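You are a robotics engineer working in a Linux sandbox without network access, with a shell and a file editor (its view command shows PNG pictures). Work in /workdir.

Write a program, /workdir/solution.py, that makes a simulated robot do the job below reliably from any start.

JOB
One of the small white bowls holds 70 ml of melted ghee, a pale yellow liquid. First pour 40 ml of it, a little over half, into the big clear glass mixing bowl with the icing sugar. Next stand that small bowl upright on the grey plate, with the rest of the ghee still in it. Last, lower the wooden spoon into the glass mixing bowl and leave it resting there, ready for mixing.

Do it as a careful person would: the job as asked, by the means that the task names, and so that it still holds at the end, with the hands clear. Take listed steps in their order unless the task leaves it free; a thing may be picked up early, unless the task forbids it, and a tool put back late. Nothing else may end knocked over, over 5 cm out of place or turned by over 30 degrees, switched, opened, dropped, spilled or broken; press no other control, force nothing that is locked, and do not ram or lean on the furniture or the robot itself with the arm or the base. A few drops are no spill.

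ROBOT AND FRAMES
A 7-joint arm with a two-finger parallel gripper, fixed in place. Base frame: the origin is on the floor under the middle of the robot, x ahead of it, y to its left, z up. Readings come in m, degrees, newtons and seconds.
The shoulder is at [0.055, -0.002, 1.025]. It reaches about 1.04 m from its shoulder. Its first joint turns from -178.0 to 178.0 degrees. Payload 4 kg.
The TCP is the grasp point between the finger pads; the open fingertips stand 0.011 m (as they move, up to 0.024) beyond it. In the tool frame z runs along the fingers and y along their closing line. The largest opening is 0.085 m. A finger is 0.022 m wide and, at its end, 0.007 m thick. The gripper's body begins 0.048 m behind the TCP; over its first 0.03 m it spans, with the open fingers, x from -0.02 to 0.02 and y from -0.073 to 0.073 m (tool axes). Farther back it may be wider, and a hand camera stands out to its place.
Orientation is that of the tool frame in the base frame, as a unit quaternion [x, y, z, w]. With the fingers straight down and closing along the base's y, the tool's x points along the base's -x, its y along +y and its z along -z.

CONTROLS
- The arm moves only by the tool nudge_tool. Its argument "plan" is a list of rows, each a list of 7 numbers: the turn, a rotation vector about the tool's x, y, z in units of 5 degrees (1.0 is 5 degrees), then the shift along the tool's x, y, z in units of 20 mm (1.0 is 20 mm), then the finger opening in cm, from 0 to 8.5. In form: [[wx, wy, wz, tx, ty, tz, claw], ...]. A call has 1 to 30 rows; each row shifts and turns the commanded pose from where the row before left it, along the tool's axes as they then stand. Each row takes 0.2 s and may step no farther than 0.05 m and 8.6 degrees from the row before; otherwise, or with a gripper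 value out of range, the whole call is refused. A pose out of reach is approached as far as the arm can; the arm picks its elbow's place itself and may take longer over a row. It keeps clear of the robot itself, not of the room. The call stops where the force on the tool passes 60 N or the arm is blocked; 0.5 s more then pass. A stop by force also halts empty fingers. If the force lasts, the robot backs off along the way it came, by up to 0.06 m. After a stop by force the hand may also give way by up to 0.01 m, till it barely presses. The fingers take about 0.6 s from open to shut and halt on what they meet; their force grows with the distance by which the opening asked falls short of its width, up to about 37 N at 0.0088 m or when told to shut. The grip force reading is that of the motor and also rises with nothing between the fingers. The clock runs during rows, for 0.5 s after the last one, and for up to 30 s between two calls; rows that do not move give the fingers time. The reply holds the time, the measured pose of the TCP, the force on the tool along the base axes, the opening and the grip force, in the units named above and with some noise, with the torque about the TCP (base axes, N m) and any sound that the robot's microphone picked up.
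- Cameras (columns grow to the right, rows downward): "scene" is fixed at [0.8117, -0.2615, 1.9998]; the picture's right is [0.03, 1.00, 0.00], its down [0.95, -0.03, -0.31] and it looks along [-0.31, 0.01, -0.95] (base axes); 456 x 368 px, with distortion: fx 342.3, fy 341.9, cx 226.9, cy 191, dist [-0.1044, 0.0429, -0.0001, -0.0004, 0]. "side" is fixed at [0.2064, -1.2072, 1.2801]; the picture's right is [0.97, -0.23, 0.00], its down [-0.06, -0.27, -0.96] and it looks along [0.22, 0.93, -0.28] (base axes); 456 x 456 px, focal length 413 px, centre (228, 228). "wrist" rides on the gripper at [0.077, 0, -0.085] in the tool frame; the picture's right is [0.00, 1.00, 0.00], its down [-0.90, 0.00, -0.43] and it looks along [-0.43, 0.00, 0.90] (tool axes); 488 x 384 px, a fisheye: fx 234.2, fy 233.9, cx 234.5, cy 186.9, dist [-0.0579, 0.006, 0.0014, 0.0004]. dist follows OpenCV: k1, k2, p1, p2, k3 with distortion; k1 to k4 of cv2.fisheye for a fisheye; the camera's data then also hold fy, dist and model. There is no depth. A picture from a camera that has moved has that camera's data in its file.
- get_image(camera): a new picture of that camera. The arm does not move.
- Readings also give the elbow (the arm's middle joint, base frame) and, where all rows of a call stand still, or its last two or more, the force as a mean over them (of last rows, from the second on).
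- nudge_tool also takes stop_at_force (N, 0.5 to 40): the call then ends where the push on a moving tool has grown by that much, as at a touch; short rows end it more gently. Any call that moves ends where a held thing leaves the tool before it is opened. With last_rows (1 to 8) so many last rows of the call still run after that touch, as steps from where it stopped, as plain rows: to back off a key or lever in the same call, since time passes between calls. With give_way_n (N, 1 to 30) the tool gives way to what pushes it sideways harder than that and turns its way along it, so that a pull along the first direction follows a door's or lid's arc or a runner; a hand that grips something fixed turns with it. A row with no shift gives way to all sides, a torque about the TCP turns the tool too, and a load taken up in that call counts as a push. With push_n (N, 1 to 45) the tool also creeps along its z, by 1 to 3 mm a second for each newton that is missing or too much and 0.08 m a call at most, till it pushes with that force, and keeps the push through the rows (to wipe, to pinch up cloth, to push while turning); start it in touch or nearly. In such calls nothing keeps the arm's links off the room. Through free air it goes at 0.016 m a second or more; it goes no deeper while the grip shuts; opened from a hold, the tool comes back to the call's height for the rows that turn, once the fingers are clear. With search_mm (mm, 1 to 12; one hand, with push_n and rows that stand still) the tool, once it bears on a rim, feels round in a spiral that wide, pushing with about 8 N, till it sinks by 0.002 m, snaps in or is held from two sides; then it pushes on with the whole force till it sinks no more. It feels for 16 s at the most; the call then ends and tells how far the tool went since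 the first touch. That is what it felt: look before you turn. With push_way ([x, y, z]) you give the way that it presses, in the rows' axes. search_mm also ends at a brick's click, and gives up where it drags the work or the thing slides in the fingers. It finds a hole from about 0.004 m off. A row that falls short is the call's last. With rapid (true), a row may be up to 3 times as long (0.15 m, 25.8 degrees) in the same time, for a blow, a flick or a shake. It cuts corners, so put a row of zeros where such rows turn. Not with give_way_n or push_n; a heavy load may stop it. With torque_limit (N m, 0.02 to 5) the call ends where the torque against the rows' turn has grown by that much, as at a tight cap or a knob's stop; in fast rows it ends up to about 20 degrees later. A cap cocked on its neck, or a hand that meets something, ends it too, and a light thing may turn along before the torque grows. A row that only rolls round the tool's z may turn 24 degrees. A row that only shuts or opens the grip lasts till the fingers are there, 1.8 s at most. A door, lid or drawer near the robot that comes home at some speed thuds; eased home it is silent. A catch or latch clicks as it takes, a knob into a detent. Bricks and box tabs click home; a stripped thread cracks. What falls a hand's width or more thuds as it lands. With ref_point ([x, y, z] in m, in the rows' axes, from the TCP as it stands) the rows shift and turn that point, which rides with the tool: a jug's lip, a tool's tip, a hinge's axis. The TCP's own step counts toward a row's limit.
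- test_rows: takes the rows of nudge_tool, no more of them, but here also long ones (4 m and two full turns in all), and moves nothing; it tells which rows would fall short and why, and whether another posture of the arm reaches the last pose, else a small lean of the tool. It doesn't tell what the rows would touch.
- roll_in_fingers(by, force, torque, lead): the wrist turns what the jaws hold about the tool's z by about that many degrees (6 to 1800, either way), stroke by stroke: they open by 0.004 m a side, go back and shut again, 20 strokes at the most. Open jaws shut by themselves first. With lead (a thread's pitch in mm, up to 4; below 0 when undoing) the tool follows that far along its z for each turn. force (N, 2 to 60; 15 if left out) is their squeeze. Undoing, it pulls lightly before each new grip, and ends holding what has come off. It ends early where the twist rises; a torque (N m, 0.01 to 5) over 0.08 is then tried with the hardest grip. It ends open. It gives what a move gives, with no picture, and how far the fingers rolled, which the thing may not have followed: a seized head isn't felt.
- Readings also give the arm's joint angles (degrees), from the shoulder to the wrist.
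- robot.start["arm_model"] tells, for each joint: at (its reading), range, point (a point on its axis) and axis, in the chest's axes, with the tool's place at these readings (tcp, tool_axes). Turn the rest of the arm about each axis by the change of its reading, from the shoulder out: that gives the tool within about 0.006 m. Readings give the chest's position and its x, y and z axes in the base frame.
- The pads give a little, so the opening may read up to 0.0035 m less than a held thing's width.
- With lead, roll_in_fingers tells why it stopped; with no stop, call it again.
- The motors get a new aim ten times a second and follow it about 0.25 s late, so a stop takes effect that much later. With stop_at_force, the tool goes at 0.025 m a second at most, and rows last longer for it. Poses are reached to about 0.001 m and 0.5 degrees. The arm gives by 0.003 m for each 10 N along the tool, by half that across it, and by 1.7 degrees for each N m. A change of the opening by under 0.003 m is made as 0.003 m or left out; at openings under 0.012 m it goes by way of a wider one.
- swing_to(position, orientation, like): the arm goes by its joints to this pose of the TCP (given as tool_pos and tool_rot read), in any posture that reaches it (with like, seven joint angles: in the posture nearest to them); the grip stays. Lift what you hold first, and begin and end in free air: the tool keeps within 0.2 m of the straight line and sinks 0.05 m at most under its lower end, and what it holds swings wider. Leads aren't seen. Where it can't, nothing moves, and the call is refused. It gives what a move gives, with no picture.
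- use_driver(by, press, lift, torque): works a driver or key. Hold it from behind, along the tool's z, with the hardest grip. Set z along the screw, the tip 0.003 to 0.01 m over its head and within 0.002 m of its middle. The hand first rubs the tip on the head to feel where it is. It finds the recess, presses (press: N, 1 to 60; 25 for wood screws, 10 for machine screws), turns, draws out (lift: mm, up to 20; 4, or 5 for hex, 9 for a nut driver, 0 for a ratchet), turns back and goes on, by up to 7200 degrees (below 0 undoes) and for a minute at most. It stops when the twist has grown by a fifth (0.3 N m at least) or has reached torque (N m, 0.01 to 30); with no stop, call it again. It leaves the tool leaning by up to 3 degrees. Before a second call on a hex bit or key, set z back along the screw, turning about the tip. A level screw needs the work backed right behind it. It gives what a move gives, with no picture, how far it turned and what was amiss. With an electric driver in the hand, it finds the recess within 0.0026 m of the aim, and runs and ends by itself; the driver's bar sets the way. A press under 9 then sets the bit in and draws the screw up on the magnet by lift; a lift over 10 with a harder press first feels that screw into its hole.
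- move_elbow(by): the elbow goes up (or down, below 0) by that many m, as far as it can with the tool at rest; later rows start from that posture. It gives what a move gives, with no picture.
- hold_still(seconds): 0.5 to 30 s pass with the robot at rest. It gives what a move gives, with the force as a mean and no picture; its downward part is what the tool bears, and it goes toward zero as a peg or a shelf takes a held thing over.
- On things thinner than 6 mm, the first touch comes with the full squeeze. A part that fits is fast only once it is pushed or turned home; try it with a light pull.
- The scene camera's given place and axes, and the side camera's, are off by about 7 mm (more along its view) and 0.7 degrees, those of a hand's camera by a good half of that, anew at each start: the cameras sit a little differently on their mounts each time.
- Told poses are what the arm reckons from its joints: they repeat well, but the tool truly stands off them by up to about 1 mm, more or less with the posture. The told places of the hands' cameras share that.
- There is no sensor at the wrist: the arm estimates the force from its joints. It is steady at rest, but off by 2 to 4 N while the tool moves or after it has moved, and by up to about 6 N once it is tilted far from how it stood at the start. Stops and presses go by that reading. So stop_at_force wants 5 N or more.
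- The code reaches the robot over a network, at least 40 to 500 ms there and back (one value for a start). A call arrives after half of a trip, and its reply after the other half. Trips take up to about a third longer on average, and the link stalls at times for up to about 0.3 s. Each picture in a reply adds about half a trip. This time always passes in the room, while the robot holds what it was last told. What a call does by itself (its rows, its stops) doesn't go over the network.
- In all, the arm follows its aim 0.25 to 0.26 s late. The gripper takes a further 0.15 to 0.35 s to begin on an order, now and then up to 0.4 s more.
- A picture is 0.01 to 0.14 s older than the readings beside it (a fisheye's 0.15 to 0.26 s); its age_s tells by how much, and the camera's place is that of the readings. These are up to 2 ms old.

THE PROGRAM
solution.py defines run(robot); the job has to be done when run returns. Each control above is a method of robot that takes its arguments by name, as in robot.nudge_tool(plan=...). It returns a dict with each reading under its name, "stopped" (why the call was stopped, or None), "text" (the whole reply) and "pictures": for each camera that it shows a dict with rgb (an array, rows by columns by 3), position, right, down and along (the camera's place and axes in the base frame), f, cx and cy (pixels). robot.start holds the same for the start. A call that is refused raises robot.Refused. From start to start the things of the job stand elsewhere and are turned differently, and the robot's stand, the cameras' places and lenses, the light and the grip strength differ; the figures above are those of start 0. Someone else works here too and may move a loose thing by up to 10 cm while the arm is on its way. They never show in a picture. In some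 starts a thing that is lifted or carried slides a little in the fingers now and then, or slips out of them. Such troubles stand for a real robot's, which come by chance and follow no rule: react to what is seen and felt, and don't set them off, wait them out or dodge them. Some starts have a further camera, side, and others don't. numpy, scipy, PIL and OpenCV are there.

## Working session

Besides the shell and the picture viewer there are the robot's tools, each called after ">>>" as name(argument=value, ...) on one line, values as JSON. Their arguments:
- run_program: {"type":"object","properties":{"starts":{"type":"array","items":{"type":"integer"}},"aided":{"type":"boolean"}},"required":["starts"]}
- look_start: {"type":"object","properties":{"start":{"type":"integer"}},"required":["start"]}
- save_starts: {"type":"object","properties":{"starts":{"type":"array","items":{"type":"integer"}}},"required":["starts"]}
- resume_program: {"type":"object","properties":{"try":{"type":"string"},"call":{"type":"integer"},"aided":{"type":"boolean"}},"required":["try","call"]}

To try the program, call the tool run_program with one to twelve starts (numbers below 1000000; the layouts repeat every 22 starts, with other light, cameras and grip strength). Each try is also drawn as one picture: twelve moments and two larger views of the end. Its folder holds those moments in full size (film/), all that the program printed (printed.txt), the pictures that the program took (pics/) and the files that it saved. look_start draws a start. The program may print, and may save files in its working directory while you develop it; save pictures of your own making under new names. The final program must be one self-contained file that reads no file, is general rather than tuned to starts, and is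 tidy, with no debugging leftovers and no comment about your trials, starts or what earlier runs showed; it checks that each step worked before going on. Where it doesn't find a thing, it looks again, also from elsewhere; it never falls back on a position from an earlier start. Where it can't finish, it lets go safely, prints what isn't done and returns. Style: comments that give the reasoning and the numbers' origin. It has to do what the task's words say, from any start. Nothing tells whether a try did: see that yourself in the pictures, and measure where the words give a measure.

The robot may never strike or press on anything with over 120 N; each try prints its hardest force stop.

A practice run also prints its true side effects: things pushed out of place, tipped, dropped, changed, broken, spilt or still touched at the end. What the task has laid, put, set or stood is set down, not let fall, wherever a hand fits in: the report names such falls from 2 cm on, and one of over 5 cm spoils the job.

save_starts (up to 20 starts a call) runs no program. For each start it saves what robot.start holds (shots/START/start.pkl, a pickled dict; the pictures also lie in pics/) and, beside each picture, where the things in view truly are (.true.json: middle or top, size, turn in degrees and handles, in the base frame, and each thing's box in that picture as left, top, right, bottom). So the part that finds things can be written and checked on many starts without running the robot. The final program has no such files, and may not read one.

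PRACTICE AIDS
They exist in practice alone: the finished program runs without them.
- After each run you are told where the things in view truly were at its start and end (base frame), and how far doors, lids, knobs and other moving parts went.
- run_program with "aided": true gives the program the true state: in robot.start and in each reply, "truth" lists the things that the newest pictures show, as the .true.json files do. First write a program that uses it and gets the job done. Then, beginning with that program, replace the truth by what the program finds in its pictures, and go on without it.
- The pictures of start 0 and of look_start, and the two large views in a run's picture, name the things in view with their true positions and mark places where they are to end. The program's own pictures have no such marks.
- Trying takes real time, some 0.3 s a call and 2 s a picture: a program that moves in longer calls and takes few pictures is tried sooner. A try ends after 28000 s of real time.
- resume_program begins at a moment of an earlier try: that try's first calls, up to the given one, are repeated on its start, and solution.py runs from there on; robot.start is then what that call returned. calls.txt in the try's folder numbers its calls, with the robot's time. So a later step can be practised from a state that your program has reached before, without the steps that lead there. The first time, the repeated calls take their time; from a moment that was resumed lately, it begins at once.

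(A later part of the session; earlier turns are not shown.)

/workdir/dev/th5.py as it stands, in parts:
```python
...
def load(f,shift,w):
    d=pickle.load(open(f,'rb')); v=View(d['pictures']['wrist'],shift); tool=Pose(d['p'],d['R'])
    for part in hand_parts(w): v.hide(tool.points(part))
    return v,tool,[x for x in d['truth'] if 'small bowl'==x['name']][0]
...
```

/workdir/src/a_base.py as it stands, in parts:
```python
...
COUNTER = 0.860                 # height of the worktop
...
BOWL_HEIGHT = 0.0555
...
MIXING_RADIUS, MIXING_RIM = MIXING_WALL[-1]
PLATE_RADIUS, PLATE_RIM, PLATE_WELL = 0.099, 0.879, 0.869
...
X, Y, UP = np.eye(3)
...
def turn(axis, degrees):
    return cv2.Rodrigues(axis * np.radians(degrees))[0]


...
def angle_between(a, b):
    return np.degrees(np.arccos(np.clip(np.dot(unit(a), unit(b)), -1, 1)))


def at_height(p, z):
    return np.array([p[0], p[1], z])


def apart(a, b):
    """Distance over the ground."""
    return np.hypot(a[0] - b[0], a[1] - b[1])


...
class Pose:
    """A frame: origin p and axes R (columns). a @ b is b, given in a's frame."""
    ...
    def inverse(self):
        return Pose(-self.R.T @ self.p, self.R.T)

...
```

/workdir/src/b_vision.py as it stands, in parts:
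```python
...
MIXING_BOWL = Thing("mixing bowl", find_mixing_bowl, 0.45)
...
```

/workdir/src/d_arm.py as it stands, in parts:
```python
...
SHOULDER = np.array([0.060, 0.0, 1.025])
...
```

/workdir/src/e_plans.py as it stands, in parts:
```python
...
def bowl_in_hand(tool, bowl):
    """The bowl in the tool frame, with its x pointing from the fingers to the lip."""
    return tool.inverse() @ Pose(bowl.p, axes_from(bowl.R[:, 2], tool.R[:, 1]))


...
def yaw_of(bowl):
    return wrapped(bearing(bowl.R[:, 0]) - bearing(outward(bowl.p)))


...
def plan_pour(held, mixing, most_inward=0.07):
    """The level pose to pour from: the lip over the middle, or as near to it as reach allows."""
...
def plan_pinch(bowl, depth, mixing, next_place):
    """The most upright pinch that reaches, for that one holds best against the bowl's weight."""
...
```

View /workdir/view/a.png

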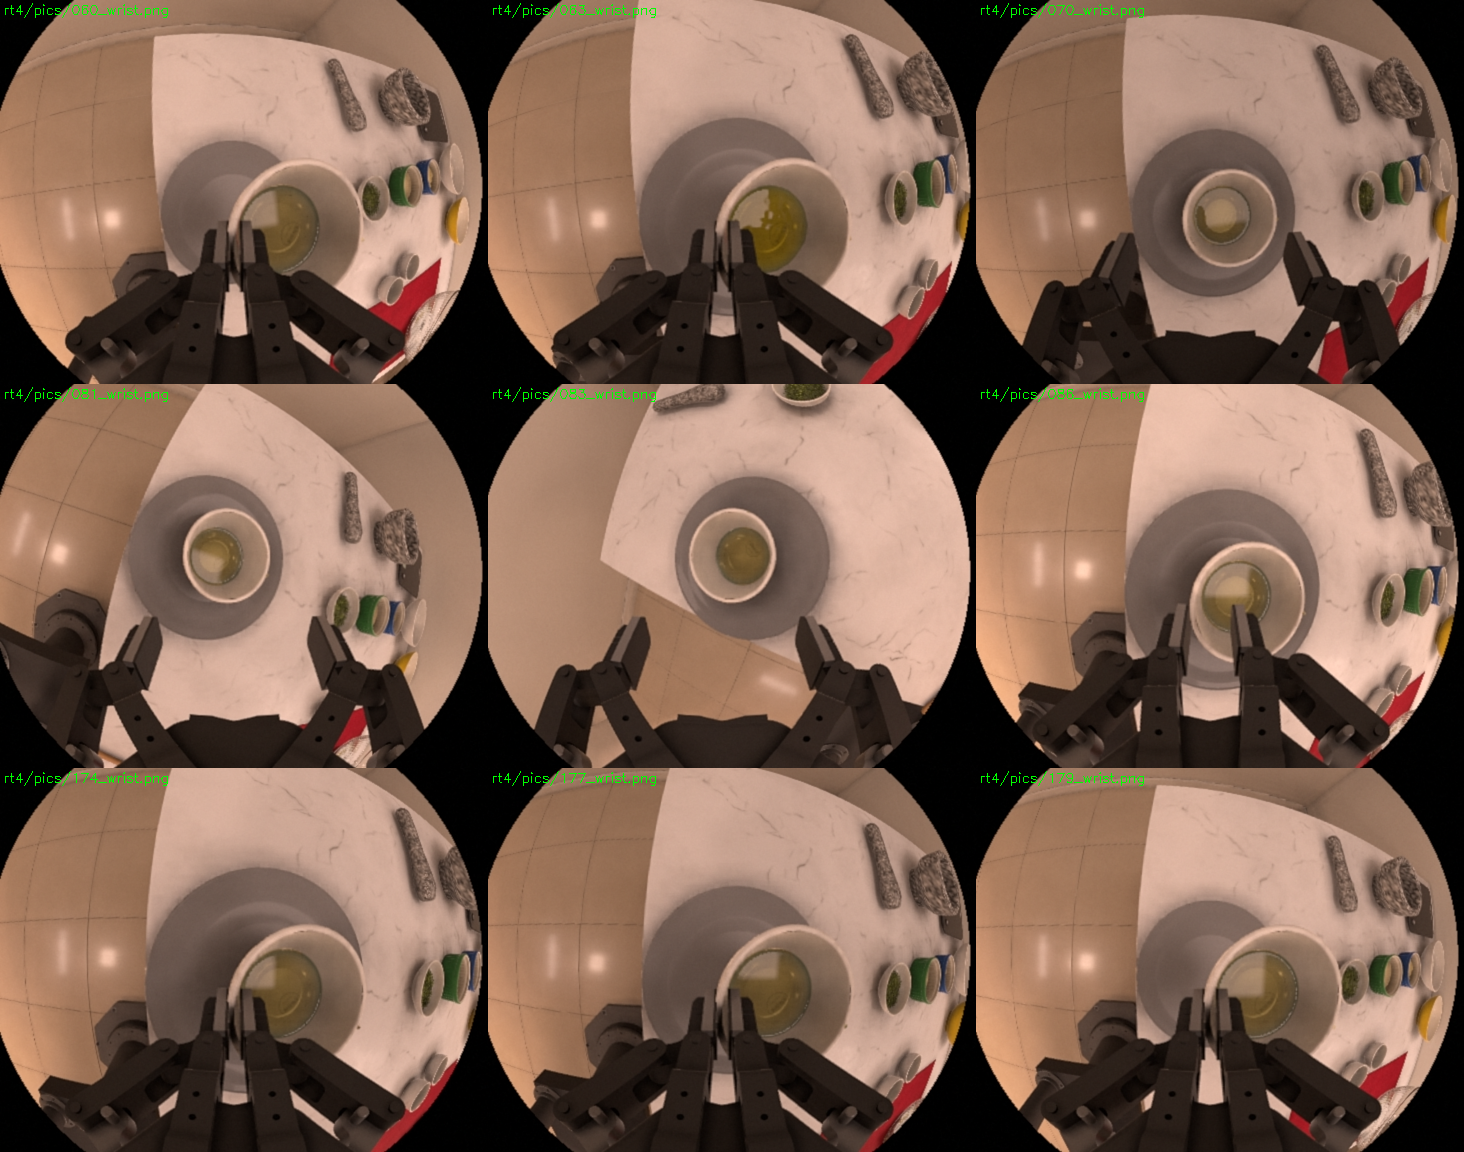

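```bash
cd /workdir && cat > dev/tr.py <<'E'
exec(open('/workdir/dev/hl.py').read())
def things(s):
    T={x['name']:x for x in json.load(open(f'/workdir/shots/{s}/pics/000_scene.true.json'))['things']}
    b=Pose(at_height(T['small bowl']['centre'],COUNTER+BOWL_HEIGHT)); m=Pose(at_height(T['mixing bowl']['centre'],MIXING_RIM)); pl=at_height(T['side plate']['centre'],PLATE_WELL+BOWL_HEIGHT)
    sp=Pose(at_height(T['wooden spoon']['centre'],0.866),turn(UP,T['wooden spoon']['yaw']))
    return b,m,pl,sp
if __name__=='__main__':
  for s in range(22):
    b,m,pl,sp=things(s)
    tool=plan_pinch(b,0.0235,m,MIXING_BOWL); held=bowl_in_hand(tool,b); o=f'{s:2d} r {apart(m.p,SHOULDER):.2f} lean {angle_between(tool.R[:,2],-UP):.0f}: '
    for a in (-8,-4,0,4,8,12):
        h=Pose([0,0,0.015],turn(Y,a))@Pose([0,0,-0.015+0.003*(a!=0)])@held
        r=plan_pour(h,m,0.12)
        o+=f' | {a}: '+('none' if r is None else f'{apart(r.p+0.056*r.R[:,0],m.p)*1000:.0f} yaw {yaw_of(r):.0f} lean {angle_between((r@h.inverse()).R[:,2],-UP):.0f}')
    print(o)
E
python3 dev/tr.py
```

```text
 0 r 0.66 lean 25:  | -8: 2 yaw -85 lean 32 | -4: 2 yaw -85 lean 29 | 0: 2 yaw -85 lean 25 | 4: 2 yaw -85 lean 22 | 8: 2 yaw -85 lean 19 | 12: 2 yaw -95 lean 16
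 1 r 0.83 lean 33:  | -8: 2 yaw -94 lean 41 | -4: 20 yaw -94 lean 37 | 0: 45 yaw -94 lean 33 | 4: 70 yaw -94 lean 30 | 8: 95 yaw -94 lean 26 | 12: 120 yaw -94 lean 23
 2 r 0.78 lean 25:  | -8: 2 yaw -94 lean 32 | -4: 20 yaw -94 lean 29 | 0: 45 yaw -94 lean 25 | 4: 75 yaw -94 lean 22 | 8: 100 yaw -95 lean 19 | 12: none
 3 r 0.62 lean 25:  | -8: 2 yaw -85 lean 32 | -4: 2 yaw -85 lean 29 | 0: 2 yaw -85 lean 25 | 4: 2 yaw -85 lean 22 | 8: 2 yaw -85 lean 19 | 12: 2 yaw -85 lean 16
 4 r 0.79 lean 28:  | -8: 2 yaw -84 lean 35 | -4: 15 yaw -94 lean 32 | 0: 40 yaw -94 lean 28 | 4: 65 yaw -94 lean 25 | 8: 90 yaw -94 lean 21 | 12: 115 yaw -95 lean 18
 5 r 0.80 lean 31:  | -8: 2 yaw -84 lean 38 | -4: 5 yaw -94 lean 34 | 0: 30 yaw -94 lean 31 | 4: 55 yaw -94 lean 27 | 8: 85 yaw -94 lean 24 | 12: 110 yaw -94 lean 21
 6 r 0.74 lean 25:  | -8: 2 yaw -84 lean 32 | -4: 2 yaw -84 lean 29 | 0: 5 yaw -94 lean 25 | 4: 30 yaw -94 lean 22 | 8: 60 yaw -95 lean 19 | 12: 85 yaw -85 lean 16
 7 r 0.75 lean 25:  | -8: 2 yaw -84 lean 32 | -4: 2 yaw -84 lean 29 | 0: 20 yaw -94 lean 25 | 4: 45 yaw -94 lean 22 | 8: 70 yaw -95 lean 19 | 12: 95 yaw -95 lean 16
 8 r 0.80 lean 42:  | -8: 2 yaw -84 lean 49 | -4: 2 yaw -84 lean 46 | 0: 2 yaw -84 lean 42 | 4: 2 yaw -84 lean 38 | 8: 5 yaw -94 lean 34 | 12: 30 yaw -94 lean 31
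 9 r 0.83 lean 33:  | -8: 2 yaw -84 lean 41 | -4: 15 yaw -94 lean 37 | 0: 40 yaw -94 lean 33 | 4: 65 yaw -94 lean 30 | 8: 90 yaw -94 lean 26 | 12: 115 yaw -94 lean 23
10 r 0.71 lean 25:  | -8: 2 yaw -84 lean 32 | -4: 2 yaw -84 lean 29 | 0: 2 yaw -84 lean 25 | 4: 5 yaw -94 lean 22 | 8: 30 yaw -95 lean 19 | 12: 55 yaw -95 lean 16
11 r 0.68 lean 25:  | -8: 2 yaw -85 lean 32 | -4: 2 yaw -85 lean 29 | 0: 2 yaw -85 lean 25 | 4: 2 yaw -85 lean 22 | 8: 2 yaw -95 lean 19 | 12: 20 yaw -95 lean 16
12 r 0.88 lean 42:  | -8: 2 yaw -84 lean 49 | -4: 10 yaw -94 lean 46 | 0: 35 yaw -94 lean 42 | 4: 60 yaw -94 lean 38 | 8: 85 yaw -94 lean 34 | 12: 110 yaw -94 lean 31
13 r 0.80 lean 28:  | -8: 2 yaw -94 lean 35 | -4: 20 yaw -94 lean 32 | 0: 45 yaw -94 lean 28 | 4: 75 yaw -94 lean 25 | 8: 100 yaw -94 lean 21 | 12: none
14 r 0.80 lean 31:  | -8: 2 yaw -84 lean 38 | -4: 5 yaw -94 lean 34 | 0: 30 yaw -94 lean 31 | 4: 55 yaw -94 lean 27 | 8: 80 yaw -94 lean 24 | 12: 105 yaw -94 lean 21
15 r 0.88 lean 42:  | -8: 2 yaw -84 lean 49 | -4: 15 yaw -94 lean 46 | 0: 40 yaw -94 lean 42 | 4: 65 yaw -94 lean 38 | 8: 90 yaw -94 lean 34 | 12: 115 yaw -94 lean 31
16 r 0.75 lean 25:  | -8: 2 yaw -84 lean 32 | -4: 2 yaw -84 lean 29 | 0: 10 yaw -94 lean 25 | 4: 35 yaw -94 lean 22 | 8: 65 yaw -95 lean 19 | 12: 90 yaw -85 lean 16
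17 r 0.88 lean 42:  | -8: 2 yaw -84 lean 49 | -4: 5 yaw -94 lean 46 | 0: 30 yaw -94 lean 42 | 4: 55 yaw -94 lean 38 | 8: 80 yaw -94 lean 34 | 12: 105 yaw -94 lean 31
18 r 0.61 lean 25:  | -8: 2 yaw -85 lean 32 | -4: 2 yaw -85 lean 29 | 0: 2 yaw -85 lean 25 | 4: 2 yaw -85 lean 22 | 8: 2 yaw -85 lean 19 | 12: 2 yaw -85 lean 16
19 r 0.82 lean 31:  | -8: 2 yaw -84 lean 38 | -4: 15 yaw -94 lean 34 | 0: 45 yaw -94 lean 31 | 4: 70 yaw -94 lean 27 | 8: 95 yaw -94 lean 24 | 12: 120 yaw -94 lean 21
20 r 0.80 lean 31:  | -8: 2 yaw -84 lean 38 | -4: 5 yaw -94 lean 34 | 0: 30 yaw -94 lean 31 | 4: 55 yaw -94 lean 27 | 8: 80 yaw -94 lean 24 | 12: 105 yaw -94 lean 21
21 r 0.76 lean 25:  | -8: 2 yaw -84 lean 32 | -4: 5 yaw -94 lean 29 | 0: 30 yaw -94 lean 25 | 4: 55 yaw -94 lean 22 | 8: 80 yaw -95 lean 19 | 12: 105 yaw -95 lean 16
```

```bash
cd /workdir; wc -l src/*.py solution.py; cat src/a_base.py src/b_vision.py
```

```text
   127 src/a_base.py
   248 src/b_vision.py
   127 src/c_bowl.py
   180 src/d_arm.py
   182 src/e_plans.py
   383 src/f_job.py
  1247 solution.py
  2494 total
"""Pour 40 ml of ghee into the mixing bowl, stand its bowl on the plate, lay the spoon in.

The small bowl is wider than the jaws, so it is pinched by its wall, just short of the
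ghee, and tipped away from the fingers. The amount is read from the level of the ghee in
the hand camera's picture: the bowl is tipped a little too little, levelled, read, and
tipped again for the rest. The scene camera tells roughly where things are; the hand camera
confirms each right before it is used, since things may be moved or slide in the fingers.

Lengths are in m, angles in degrees, places in the base frame unless said otherwise.
"""
import itertools
from collections import namedtuple

import cv2
import numpy as np
from scipy.ndimage import gaussian_filter1d, map_coordinates
from scipy.optimize import least_squares
from scipy.spatial.transform import Rotation

# ---------------------------------------------------------------- the things

TO_POUR = 40.0                  # ml, from the job
COUNTER = 0.860                 # height of the worktop

# Small bowl. Its pose is that of the middle of its rim; depths count down from there.
BOWL_HEIGHT = 0.0555
BOWL_WALL_RADIUS = 0.0443       # middle of the wall at the rim, where the jaws meet
BOWL_EDGE_RADIUS = 0.0434       # where the shaded inside meets the lit top of the rim
BOWL_FLARE = 13.0               # lean of the upper wall; at this lean a pinch holds it level
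# Per depth of the ghee's surface: the radius of its shoreline, measured in close pictures,
# and the amount, found by weighing at 0.91 g/ml (continued by geometry at both ends).
GHEE_DEPTH = np.array([14.0, 20.0, 24.6, 28.2, 31.5, 35.1, 39.0, 42.0, 46.0]) / 1000
GHEE_RADIUS = np.array([40.4, 38.6, 36.9, 35.4, 33.7, 31.6, 28.2, 24.5, 15.0]) / 1000
GHEE_ML = np.array([128.0, 93.5, 70.0, 53.0, 38.8, 25.0, 12.8, 5.5, 0.0])
# What stays in the bowl after it has been held at a tilt for a few seconds.
POUR_TILT = np.array([15.0, 28.0, 36.0, 42.0, 46.5, 51.0, 54.5, 59.5, 64.5])
POUR_LEFT_ML = np.array([135.0, 95.0, 70.0, 52.0, 41.0, 30.0, 22.0, 13.0, 7.5])

# Mixing bowl: the line of its glass as (radius, height), from the middle out to the rim.
MIXING_WALL = np.array([[0.0, 0.866], [0.060, 0.866], [0.088, 0.876], [0.112, 0.905],
                        [0.128, 0.945], [0.138, 0.975]])
MIXING_RADIUS, MIXING_RIM = MIXING_WALL[-1]

PLATE_RADIUS, PLATE_RIM, PLATE_WELL = 0.099, 0.879, 0.869

# Spoon. Its frame lies in the middle of its length on the handle's axis, x toward the head.
SPOON_HALF = 0.1495
SPOON_HANDLE_RADIUS = 0.006
SPOON_HEAD = (0.1135, 0.036, 0.024)     # middle along x, half length, half width

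# ---------------------------------------------------------------- geometry

X, Y, UP = np.eye(3)


def unit(v):
    v = np.asarray(v, float)
    return v / np.linalg.norm(v, axis=-1, keepdims=True)


def turn(axis, degrees):
    return cv2.Rodrigues(axis * np.radians(degrees))[0]


def axes_from(z, x):
    """Axes with this z, and with their x as near the given one as can be."""
    z = unit(z)
    x = unit(x - z * np.dot(z, x))
    return np.column_stack([x, np.cross(z, x), z])


def heading(degrees):
    return np.array([np.cos(np.radians(degrees)), np.sin(np.radians(degrees)), 0.0])


def bearing(v):
    return np.degrees(np.arctan2(v[1], v[0]))


def angle_between(a, b):
    return np.degrees(np.arccos(np.clip(np.dot(unit(a), unit(b)), -1, 1)))


def at_height(p, z):
    return np.array([p[0], p[1], z])


def apart(a, b):
    """Distance over the ground."""
    return np.hypot(a[0] - b[0], a[1] - b[1])


def spokes(n):
    """n level unit vectors, evenly spread."""
    return np.array([heading(a) for a in np.arange(n) * 360 / n])


def wrapped(degrees):
    return (degrees + 180) % 360 - 180


class Pose:
    """A frame: origin p and axes R (columns). a @ b is b, given in a's frame."""

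    def __init__(self, p, R=np.eye(3)):
        self.p, self.R = np.array(p, float), np.array(R, float)

    def __matmul__(self, other):
        return Pose(self.p + self.R @ other.p, self.R @ other.R)

    def __add__(self, shift):
        return Pose(self.p + shift, self.R)

    def inverse(self):
        return Pose(-self.R.T @ self.p, self.R.T)

    def points(self, local):
        return np.asarray(local) @ self.R.T + self.p

    def rotvec_to(self, other):
        return Rotation.from_matrix(self.R.T @ other.R).as_rotvec()

    def toward(self, other, share):
        step = Rotation.from_rotvec(self.rotvec_to(other) * share).as_matrix()
        return Pose(self.p + (other.p - self.p) * share, self.R @ step)


# ---------------------------------------------------------------- pictures

def sample(image, pixels, order=1, mode="nearest"):
    return map_coordinates(image, [pixels[..., 1], pixels[..., 0]], order=order, mode=mode)


class View:
    """One picture with its camera. `shift` corrects the camera's place, in its own axes."""

    def __init__(self, picture, shift=(0, 0, 0)):
        self.rgb = np.asarray(picture["rgb"], np.float32)
        axes = np.column_stack([picture["right"], picture["down"], picture["along"]])
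        self.R = Rotation.from_matrix(axes).as_matrix()
        self.place = np.array(picture["position"], float) + self.R @ shift
        self.focal = np.array([picture["f"], picture.get("fy", picture["f"])])
        self.middle = np.array([picture["cx"], picture["cy"]])
        self.dist = np.array(picture.get("dist", np.zeros(5)), float)
        self.fisheye = picture.get("model") == "fisheye"
        # The corners of a fisheye's picture are black.
        lit = cv2.blur(self.rgb.max(axis=2), (3, 3)) > (8 if self.fisheye else -1)
        self.usable = cv2.erode(lit.astype(np.uint8), np.ones((9, 9), np.uint8))

    def project(self, points):
        x, y, z = np.moveaxis((np.asarray(points, float) - self.place) @ self.R, -1, 0)
        if self.fisheye:
            r = np.hypot(x, y) + 1e-12
            t = np.minimum(np.arctan2(r, z), 1.6)
            gain = t * np.polyval([*self.dist[3::-1], 1], t * t) / r
            u, v = x * gain, y * gain
        else:
            k1, k2, p1, p2, k3 = self.dist
            x, y = (np.clip(c / np.maximum(z, 1e-3), -1.5, 1.5) for c in (x, y))
            rr = x * x + y * y
            gain = np.polyval([k3, k2, k1, 1], rr)
            u = x * gain + 2 * p1 * x * y + p2 * (rr + 2 * x * x)
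            v = y * gain + 2 * p2 * x * y + p1 * (rr + 2 * y * y)
        return np.stack([u, v], -1) * self.focal + self.middle

    def hide(self, points, margin=4):
        """Leave out the part of the picture that this convex body covers."""
        hull = cv2.convexHull(np.round(self.project(points)).astype(np.int32))
        cv2.fillConvexPoly(self.usable, hull, 0)
        cv2.polylines(self.usable, [hull], True, 0, 2 * margin)

    def sees(self, pixels):
        return sample(self.usable, pixels, order=0, mode="constant") > 0

    def balanced(self):
        """Colours as shares of the picture's own white, which takes out exposure and cast."""
        colours = self.rgb[self.usable > 0][::7]
        plain = colours[colours.min(axis=1) >= 0.75 * colours.max(axis=1)]
        # The brightest fifth of the unsaturated pixels is the white worktop or crockery.
        level = plain.sum(axis=1)
        return self.rgb / plain[level >= np.percentile(level, 80)].mean(axis=0)


class Plan:
    """A picture redrawn as seen from straight above, true to scale for things at one height.

    It covers a square of `half_span` round `middle`, and a border for the thing's own size.
    """

    def __init__(self, view, height, middle, half_span, border, cell):
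        self.cell, self.height = cell, height
        n = int((half_span + border) / cell)
        dy, dx = np.mgrid[-n:n + 1, -n:n + 1] * cell
        self.places = at_height(middle, height) + np.stack([dx, dy, np.zeros_like(dx)], -1)
        self.inside = np.maximum(np.abs(dx), np.abs(dy)) <= half_span
        pixels = view.project(self.places).astype(np.float32)
        self.seen = view.sees(pixels)
        self.rgb = cv2.remap(view.balanced(), pixels[..., 0], pixels[..., 1], cv2.INTER_LINEAR)

    def best(self, score):
        cell = np.unravel_index(np.argmax(np.where(self.inside, score, -1)), score.shape)
        return Pose(self.places[cell]), float(score[cell])

    def band_mean(self, values, inner, outer, least_seen):
        """Per place, the mean of the seen values in a band round it; less if little is seen."""
        n = int(np.ceil(outer / self.cell))
        r = np.hypot(*np.mgrid[-n:n + 1, -n:n + 1]) * self.cell
        band = ((r >= inner) & (r <= outer)).astype(np.float32)
        total, seen = (cv2.filter2D(np.float32(v), -1, band / band.sum(), borderType=cv2.BORDER_CONSTANT)
                       for v in (values * self.seen, self.seen))
        return total / np.maximum(seen, least_seen)

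    def ring_votes(self, radius, vote, least_seen):
        """Per place, the mean over a circle round it of vote(slope across, slope along).

        The slopes are those of the log colours, per cell, so shade doesn't weaken them.
        """
        smooth = cv2.GaussianBlur(np.log(self.rgb + 0.1), (0, 0), 0.8)
        dx, dy = (cv2.Sobel(smooth, cv2.CV_32F, *d) / 8 for d in ((1, 0), (0, 1)))
        seen = cv2.erode(self.seen.astype(np.float32), np.ones((3, 3), np.uint8))
        total, count = np.zeros_like(seen), np.zeros_like(seen)
        directions = spokes(48).astype(np.float32)
        for nx, ny, _ in directions:
            votes = vote(dx * nx + dy * ny, dy * nx - dx * ny) * seen
            back = np.float32([[1, 0, -nx * radius / self.cell], [0, 1, -ny * radius / self.cell]])
            total += cv2.warpAffine(votes, back, seen.shape[::-1])
            count += cv2.warpAffine(seen, back, seen.shape[::-1])
        return total / np.maximum(count, least_seen * len(directions))


def nudged(expected, pivot, trials):
    """Origins and axes of the expected pose after each row's shift and turn about `pivot`."""
    turns = Rotation.from_rotvec(np.radians(trials[:, 3:6]) @ pivot.R.T).as_matrix()
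    return pivot.p + trials[:, :3] @ pivot.R.T + turns @ (expected.p - pivot.p), turns @ expected.R


def best_trial(merits, spread, count):
    """Draw trials, keep the best, and draw again round those; once for each merit function."""
    random = np.random.default_rng(0)
    trials = random.normal(size=(3 * count, len(spread)))       # in units of the spread
    for merit in merits:
        # Of two that match equally, the one nearer the expected pose wins.
        order = np.argsort(0.004 * (trials ** 2).sum(axis=1) - merit(trials * spread))
        best = trials[order[:count // 30]]
        scatter = 0.5 * np.cov(best.T) + 0.05 ** 2 * np.eye(len(spread))
        drawn = np.repeat(best, 30, axis=0)
        trials = np.vstack([best, drawn + random.multivariate_normal(0 * best[0], scatter, len(drawn))])
    return best[0] * spread


# Each finder searches a square round `middle` and returns its best pose with a score from
# 0 to about 1.

def find_mixing_bowl(view, middle, half_span):
    """The glass rim is a thin ring of streaks of either sign, with white sugar under it."""
    rim, floor = (Plan(view, z, middle, half_span, MIXING_RADIUS, 0.004) for z in (MIXING_RIM, COUNTER + 0.03))

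    def streak(across, along):
        return np.clip((np.abs(across).max(axis=2) - 3 * np.abs(along).max(axis=2)) / 0.025 - 0.2, 0, 1)

    # The sugar may be hidden, so only what is seen not to be white counts against a place.
    other = floor.rgb.min(axis=2) < np.maximum(0.55, 0.8 * floor.rgb.max(axis=2))
    sugar = np.clip((1 - floor.band_mean(other, 0, 0.06, 1.0)) / 0.6, 0, 1)
    return rim.best(rim.ring_votes(MIXING_RADIUS, streak, 0.4) * sugar)


def find_plate(view, middle, half_span):
    """An even grey disc, darker than the worktop all round."""
    plan = Plan(view, PLATE_RIM, middle, half_span, PLATE_RADIUS, 0.004)

    def brighter_outside(across, along):
        return np.clip((across.mean(axis=2) - 2 * np.abs(along.mean(axis=2))) / 0.03, 0, 1)

    top, low = plan.rgb.max(axis=2), plan.rgb.min(axis=2)
    grey = (low > 0.82 * top) & (top > 0.3) & (top < 0.85)
    edge = plan.ring_votes(PLATE_RADIUS, brighter_outside, 0.4)
    return plan.best(edge * plan.band_mean(grey, 0.06, 0.09, 0.25))


def find_ghee(view, middle, half_span):
    """A dull yellow disc ringed with white. The pose is that of the bowl on the worktop.

    Ghee takes out over half of the blue and some of the rest; the flours in the ramekins
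    are brighter and paler, the pistachios greener, the dark worktop has no white round it.
    """
    plan = Plan(view, COUNTER + BOWL_HEIGHT - 0.025, middle, half_span, 0.05, 0.003)
    red, green, blue = np.moveaxis(plan.rgb + 0.02, -1, 0)
    yellowness, redness = np.log(green / blue), np.log(red / green)
    ghee = (np.clip((yellowness - 0.15) / 0.4, 0, 1) * np.clip((0.85 - green) / 0.25, 0, 1)
            * np.clip(2 - np.abs(redness - 0.09) / 0.1, 0, 1))
    white = (np.abs(yellowness) < 0.2) & (np.abs(redness) < 0.2) & (green > 0.4)
    pose, score = plan.best(plan.band_mean(ghee, 0, 0.027, 0.7) * plan.band_mean(white, 0.039, 0.047, 0.7))
    return pose + UP * 0.025, score


def woodness(rgb):
    """Near 1 for the spoon's orange, under half for granite and floor, 0 for red or yellow."""
    red, green, blue = np.moveaxis(rgb, -1, 0)
    warm = np.clip(np.minimum(red - green, green - blue) / 0.16, 0, 1)
    return warm * np.clip((0.55 - (green - blue)) / 0.15, 0, 1)


class SpoonModel:
    """Rates poses of the spoon: wood within its outline and none beside it."""

    def __init__(self, view):
        self.view, self.wood = view, cv2.GaussianBlur(woodness(view.balanced()), (0, 0), 0.6)
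        x, y = np.mgrid[-0.165:0.166:0.006, -0.039:0.04:0.003].reshape(2, -1)
        on = self.covers(x, y, 0)
        used = on | self.covers(x, y, 0.015) & ~self.covers(x, y, 0.003)
        self.on, self.head = on[used], x[used] > 0.07
        # The edge of the hollow head stands 0.006 above the handle's axis.
        self.points = np.column_stack([x[used], y[used], 0.002 + 0.004 * self.head])

    @staticmethod
    def covers(x, y, grow):
        middle, length, width = SPOON_HEAD
        handle = (np.abs(y) < SPOON_HANDLE_RADIUS + grow) & (x >= -SPOON_HALF - grow) & (x <= middle)
        return handle | (np.hypot((x - middle) / (length + grow), y / (width + grow)) <= 1)

    def scores(self, origins, axes, least_seen=(0.7, 0.7)):
        """`least_seen`: the shares of head and handle that should show; 0 leaves one out."""
        pixels = self.view.project(origins[:, None] + self.points @ axes.transpose(0, 2, 1))
        seen = self.view.sees(pixels)
        wood = sample(self.wood, pixels) * seen

        def mean(part, least):
            return wood[:, part].sum(axis=1) / np.maximum(seen[:, part].sum(axis=1), least * part.sum())

        ends = [mean(self.on & end, least) - mean(~self.on & end, least / 2)
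                for end, least in zip((self.head, ~self.head), least_seen) if least]
        return np.prod(np.maximum(ends, 0), axis=0) ** (1 / len(ends))

    def fit(self, expected, pivot, spread):
        """The best pose near the expected one, judged by the parts that the hand leaves in view."""
        seen = self.view.sees(self.view.project(expected.points(self.points)))
        shares = [seen[self.on & end].mean() for end in (self.head, ~self.head)]
        least_seen = [0.8 * share * (share > least) for share, least in zip(shares, (0.4, 0.1))]
        if not any(least_seen):
            return expected, 0.0

        def merit(trials):
            return self.scores(*nudged(expected, pivot, trials), least_seen)

        best = best_trial([merit] * 5, np.array(spread), 300)[None]
        origins, axes = nudged(expected, pivot, best)
        return Pose(origins[0], axes[0]), float(merit(best)[0])


def find_spoon(view, middle, half_span):
    """The head is a blob of wood; from each of the best blobs the handle is tried all round."""
    plan = Plan(view, COUNTER + 0.012, middle, half_span + SPOON_HEAD[0], 0.05, 0.003)
    wood, model = woodness(plan.rgb), SpoonModel(view)
    blobs = plan.band_mean(wood, 0, 0.02, 0.5) - plan.band_mean(wood, 0.038, 0.048, 0.5)
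    axes = np.array([turn(UP, yaw) for yaw in range(0, 360, 2)])
    found = []
    for _ in range(10):
        head = plan.best(blobs)[0].p
        blobs[np.linalg.norm(plan.places - head, axis=2) < 0.025] = -1
        origins = at_height(head, COUNTER + SPOON_HANDLE_RADIUS) - SPOON_HEAD[0] * axes[:, :, 0]
        scores = model.scores(origins, axes)
        found.append((scores.max(), Pose(origins[scores.argmax()], axes[scores.argmax()])))
    rough = max(found, key=lambda f: f[0])[1]
    pose, _ = model.fit(rough, rough, [0.006, 0.003, 0, 0, 0, 1.5])
    return pose, float(model.scores(pose.p[None], pose.R[None])[0])


# `sure` is the score from which a finding is believed.
Thing = namedtuple("Thing", "name find sure")
GHEE = Thing("bowl of ghee", find_ghee, 0.5)
MIXING_BOWL = Thing("mixing bowl", find_mixing_bowl, 0.45)
PLATE = Thing("plate", find_plate, 0.55)
SPOON = Thing("wooden spoon", find_spoon, 0.42)
```

```bash
cd /workdir; cat src/c_bowl.py src/d_arm.py
```

```text
BowlFit = namedtuple("BowlFit", "pose depth score")


def ml_at(depth):
    return np.interp(depth, GHEE_DEPTH, GHEE_ML)


def depth_of(ml):
    return np.interp(-ml, -GHEE_ML, GHEE_DEPTH)


def tilt_to_keep(ml):
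    return np.interp(-ml, -POUR_LEFT_ML, POUR_TILT)


class BowlModel:
    """The small bowl's rim and the ghee's shoreline, as they would look from one camera.

    A trial v has seven numbers: a shift and a turn of the expected pose, in the axes of
    `pivot` and about its origin, and a change of the ghee's depth. Trials come in rows.
    """

    SPOKES = spokes(90)

    def __init__(self, view, expected, depth, pivot):
        self.view, self.expected, self.depth, self.pivot = view, expected, depth, pivot

    def poses(self, v):
        return nudged(self.expected, self.pivot, v)

    def rim(self, v, grow=0.0):
        middles, axes = self.poses(v)
        return middles[:, None] + (BOWL_EDGE_RADIUS + grow) * self.SPOKES @ axes.transpose(0, 2, 1)

    def shore(self, v, grow=0.0):
        # The surface stays level: its middle hangs under the point where the normals of
        # the wall meet the bowl's axis.
        middles, axes = self.poses(v)
        depth = self.depth + v[:, 6:]
        radius, above, below = (np.interp(depth + d, GHEE_DEPTH, GHEE_RADIUS) for d in (0, -0.002, 0.002))
        hang = radius * (above - below) / 0.004
        centres = middles - axes[:, :, 2] * (depth - hang) - UP * hang
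        return centres[:, None] + (radius + grow)[:, None] * self.SPOKES

    def in_the_open(self, v):
        """Which points of the shoreline show well clear of the near rim."""
        middles, axes = self.poses(v)
        sight, normal = self.shore(v) - self.view.place, axes[:, None, :, 2]
        share = ((middles - self.view.place)[:, None] * normal).sum(axis=2) / (sight * normal).sum(axis=2)
        crossing = self.view.place + sight * share[..., None]
        return np.linalg.norm(crossing - middles[:, None], axis=2) < BOWL_EDGE_RADIUS - 0.003


def edge_near(image, pixels, outward, reach, blur):
    """The outward rise within `reach` pixels of each point: its place and slope.

    Of two that are alike it takes the outer one: the ghee's meniscus may mirror the wall.
    """
    step, margin = 0.25, 16
    offsets = np.arange(-reach / step - margin, reach / step + margin + 1) * step
    profiles = sample(image, pixels[:, None] + offsets[None, :, None] * outward[:, None])
    slopes = gaussian_filter1d(profiles, blur / step, axis=1, order=1) / step
    before, here, after = (slopes[:, margin + k:k - margin] for k in (-1, 0, 1))
    steepest = here.max(axis=1, keepdims=True)
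    peaks = (here == steepest) | (here > before) & (here >= after) & (here > 0.4 * steepest)
    peak = np.argmax(peaks * np.arange(1, peaks.shape[1] + 1), axis=1)
    before, top, after = (slope[np.arange(len(peak)), peak] for slope in (before, here, after))
    between = np.clip(0.5 * (before - after) / np.minimum(before - 2 * top + after, -1e-9), -1, 1)
    return pixels + (offsets[margin + peak] + between * step)[:, None] * outward, top


def fit_bowl(view, expected, depth, pivot, spread):
    """The small bowl's pose and the ghee's depth from a close picture; `spread` is each number's doubt.

    The rim alone fixes where the bowl is, for the ghee may sway. The shoreline then tells the depth.
    """
    model, spread = BowlModel(view, expected, depth, pivot), np.array(spread, float)
    red, _, blue = np.moveaxis(view.rgb + 10, -1, 0)
    # Per line: its points, where it shows, what rises outward across it and by how much.
    # The red channel is blind to the ghee's glow on the wall, the blue one keenest to it.
    lines = [(model.rim, lambda v: True, np.log(red), 0.08),
             (model.shore, model.in_the_open, np.log(blue * blue / red), 0.3)]

    def shares_matched(v, width):
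        shares = []
        for points, shows, image, rise in lines:
            inner, outer = (view.project(points(v, grow)) for grow in (-width, width))
            counted = shows(v) & view.sees(inner) & view.sees(outer)
            match = np.clip((sample(image, outer) - sample(image, inner)) / rise, 0, 1)
            shares.append((match * counted).sum(axis=1) / np.maximum(counted.sum(axis=1), 25))
        return np.array(shares)

    def settled(v, points, shows, image, free, reach, blur):
        """The trial with its `free` numbers changed, so that the line lies on its edge."""
        pixels = view.project(points(v[None])[0])
        along = np.roll(pixels, -1, axis=0) - np.roll(pixels, 1, axis=0)
        outward = unit(along[:, ::-1] * [1, -1])
        outward *= np.sign(np.sum(outward * (pixels - pixels.mean(axis=0))))
        found, slope = edge_near(image, pixels, outward, reach, blur)
        keep = shows & view.sees(pixels) & (slope > 2)

        def trial(u):
            changed = v.copy()
            changed[free] = u * spread[free]
            return changed

        def misfit(u):
            off = ((view.project(points(trial(u)[None])[0]) - found) * outward).sum(axis=1)
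            return np.concatenate([off[keep], 0.7 * u])

        return trial(least_squares(misfit, v[free] / spread[free], loss="cauchy", f_scale=0.6).x)

    # Coarsely first, with an ever finer comb; then each line to a fraction of a pixel.
    v = best_trial([lambda trials, width=width: shares_matched(trials, width).sum(axis=0)
                    for width in (0.003, 0.0025, 0.002, 0.0015, 0.0015)], spread, 600)
    is_depth = np.arange(7) == 6
    # The rim is rounded, so its edge is as soft as if blurred by 0.0008.
    blur = 0.0008 * view.focal[0] / np.linalg.norm(expected.p - view.place)
    for reach in (3, 2, 2):
        v = settled(v, model.rim, True, red, ~is_depth & (spread > 0), reach, blur)
    for reach in (5, 4, 3):
        v = settled(v, model.shore, model.in_the_open(v[None])[0], blue, is_depth, reach, 0.6)
    middles, axes = model.poses(v[None])
    score = min(shares_matched(v[None], 0.0015)[0, 0], shares_matched(v[None], 0.003)[1, 0])
    return BowlFit(Pose(middles[0], axes[0]), depth + v[6], score)


# ---------------------------------------------------------------- the arm

# From robot.start["arm_model"]: the links from shoulder to elbow, wrist and TCP.
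SHOULDER = np.array([0.060, 0.0, 1.025])
UPPER_ARM, FOREARM, HAND = 0.4208, 0.3143, 0.3095
# How far the wrist may be from the shoulder; both leave room to the elbow's stops.
WRIST_NEAREST, WRIST_FARTHEST = 0.30, 0.712
FINGERTIP, FINGER_HALF_WIDTH = 0.024, 0.011     # of the shut fingers, from the TCP
CLEAR_HEIGHT = 1.10     # a swing from here stays 0.05 over the mixing bowl, the tallest thing


class Trouble(Exception):
    """A step did not go as it should."""


def outward(p):
    return unit(at_height(p - SHOULDER, 0))


def pose_at(joints):
    q1, q2, q3, q4, q5, q6, q7 = joints
    upper = turn(UP, q1) @ turn(Y, q2)
    fore = upper @ turn(UP, -q3) @ turn(Y, q4)
    hand = fore @ turn(UP, -q5) @ turn(Y, q6) @ turn(UP, 180 - q7)
    return Pose(SHOULDER + UPPER_ARM * upper[:, 2] + FOREARM * fore[:, 2] + HAND * hand[:, 2], hand)


def joints_for(pose):
    """The joint angles for this pose with the elbow up, or None if it is out of easy reach."""
    wrist = pose.p - HAND * pose.R[:, 2] - SHOULDER
    span = np.linalg.norm(wrist)
    if not WRIST_NEAREST <= span <= WRIST_FARTHEST + 1e-6 or np.hypot(*wrist[:2]) < 0.17:
        return None

    def corner(a, b, opposite):
        return np.degrees(np.arccos((a * a + b * b - opposite * opposite) / (2 * a * b)))

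    q1 = bearing(wrist)
    q2 = angle_between(wrist, UP) - corner(UPPER_ARM, span, FOREARM)
    q4 = 180 - corner(UPPER_ARM, FOREARM, span)
    hand = (turn(UP, q1) @ turn(Y, q2 + q4)).T @ pose.R
    q5 = (90 - bearing(hand[:, 2])) % 180 - 90
    bent = turn(UP, q5) @ hand
    q6 = np.degrees(np.arctan2(bent[0, 2], bent[2, 2]))
    q7 = wrapped(180 - bearing((turn(Y, -q6) @ bent)[:, 0]))
    return np.array([q1, q2, 0, q4, q5, q6, q7]) if abs(q6) < 112 and abs(q7) < 165 else None


def reachable(*poses):
    return all(joints_for(pose) is not None for pose in poses)


def drawn_in(pose):
    """The pose, shifted toward the robot as far as its reach asks."""
    wrist = pose.p - HAND * pose.R[:, 2]
    room = np.sqrt(max(WRIST_FARTHEST ** 2 - (wrist[2] - SHOULDER[2]) ** 2, 0))
    return pose + outward(wrist) * min(room - apart(wrist, SHOULDER), 0)


def viewpoint(target, distance, rolls=(0,)):
    """Poses that point the fingers at the target, which then shows just over their tips.

    They look aslant if they can: from straight above, the ghee mirrors the ceiling light.
    """
    out = outward(target)
    for lean in (35, 45, 25, 15, 5, -5, -15, -25):
        sight = np.sin(np.radians(lean)) * out - np.cos(np.radians(lean)) * UP
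        poses = [Pose(target - distance * sight, axes_from(sight, out) @ turn(UP, roll)) for roll in rolls]
        if reachable(*poses):
            return poses
    raise Trouble("a place to be looked at is out of reach")


def hand_parts(opening):
    """The gripper as convex parts (corner points, tool frame), traced from its pictures."""
    half = opening / 2
    tip = FINGERTIP - 0.013 * (opening / 0.085) ** 2        # the fingers draw back as they open

    def part(half_width, outline):
        return np.array([[x, y, z] for x in (-half_width, half_width) for y, z in outline])

    parts = [part(0.022, [(-0.035, -0.048), (0.035, -0.048), (-0.04, -0.08), (0.04, -0.08)])]
    pad = [(half, tip), (half + 0.007, tip), (half + 0.012, tip - 0.012),
           (half + 0.012, tip - 0.040), (half, tip - 0.040)]
    links = [(half, tip - 0.040), (half + 0.029, tip - 0.047), (0.062, -0.066), (0.062, -0.08), (0.0, -0.08)]
    for side in (-1, 1):
        parts.append(part(FINGER_HALF_WIDTH, [(side * y, z) for y, z in pad]))
        parts.append(part(0.015, [(side * y, z) for y, z in links]))
    return parts


class Arm:
    """The robot's controls in terms of poses, with its latest readings."""

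    def __init__(self, robot):
        self.robot = robot
        self.note(robot.start)
        self.opening = min(self.width, 0.085)       # as last ordered
        self.camera_shift = np.zeros(3)

    def note(self, reply):
        self.pose = Pose(reply["tool_pos"], Rotation.from_quat(reply["tool_rot"]).as_matrix())
        self.joints, self.width = np.array(reply["joint angles"]), reply["width"]
        return reply

    def follow(self, path, step=0.04, turn_step=7.0, touch=None):
        """Go through these poses, with at most this shift and turn in each row of 0.2 s.

        With `touch` (N) the move may end on contact; returns whether it did.
        """
        poses, last = [], self.pose
        for goal in path:
            rows = max(np.linalg.norm(goal.p - last.p) / step,
                       np.degrees(np.linalg.norm(last.rotvec_to(goal))) / turn_step)
            poses += [last.toward(goal, share) for share in np.linspace(0, 1, int(rows) + 2)[1:]]
            last = goal
        options = {"stop_at_force": touch} if touch else {}
        for first in range(0, len(poses), 30):
            batch = [self.pose] + poses[first:first + 30]
            plan = [[*np.degrees(a.rotvec_to(b)) / 5, *a.R.T @ (b.p - a.p) / 0.02, self.opening * 100]
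                    for a, b in zip(batch, batch[1:])]
            stopped = self.note(self.robot.nudge_tool(plan=np.array(plan).tolist(), **options))["stopped"]
            if stopped and touch and "force" in stopped:
                return True
            if stopped:
                raise Trouble(stopped)
            self.check_arrival(batch[-1])
        return False

    def check_arrival(self, goal):
        if np.linalg.norm(goal.p - self.pose.p) > 0.008 or np.linalg.norm(self.pose.rotvec_to(goal)) > 0.05:
            raise Trouble("the arm fell short of a pose")

    def set_opening(self, opening):
        self.opening = opening
        self.note(self.robot.nudge_tool(plan=[[0, 0, 0, 0, 0, 0, opening * 100]]))

    def wait(self, seconds):
        self.note(self.robot.hold_still(seconds=seconds))

    def rise(self, height=CLEAR_HEIGHT):
        if self.pose.p[2] < height - 0.002:
            heights = np.linspace(self.pose.p[2], height, 4)[1:]
            self.follow([drawn_in(Pose(at_height(self.pose.p, z), self.pose.R)) for z in heights])

    def swing(self, goal):
        """With an empty hand: up, across by the joints, and down to the goal."""
        self.rise()
        above = drawn_in(Pose(at_height(goal.p, max(goal.p[2], CLEAR_HEIGHT)), goal.R))
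        joints = joints_for(above)
        if joints is None:
            raise Trouble("a pose is out of reach")
        self.note(self.robot.swing_to(position=above.p.tolist(), like=joints.tolist(),
                                      orientation=Rotation.from_matrix(above.R).as_quat().tolist()))
        self.check_arrival(above)
        if above.p[2] > goal.p[2]:
            self.follow([goal])

    def glide(self, goal):
        """Like a swing, but in rows, so that a held thing never sinks below the straight way."""
        joints = joints_for(goal)
        if joints is None:
            raise Trouble("a pose is out of reach")
        change, start = joints - self.joints, self.pose.p[2]
        path = []
        for share in np.linspace(0, 1, int(np.abs(change).max() / 4) + 2)[1:-1]:
            pose = pose_at(self.joints + share * change)
            path.append(pose + UP * max(start + share * (goal.p[2] - start) - pose.p[2], 0))
        self.follow(path + [goal], turn_step=8.0)

    def hand_view(self):
        view = View(self.robot.get_image(camera="wrist")["pictures"]["wrist"], self.camera_shift)
        for part in hand_parts(self.width):
            view.hide(self.pose.points(part))
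        return view

    def scene_view(self):
        return View(self.robot.get_image(camera="scene")["pictures"]["scene"])
```

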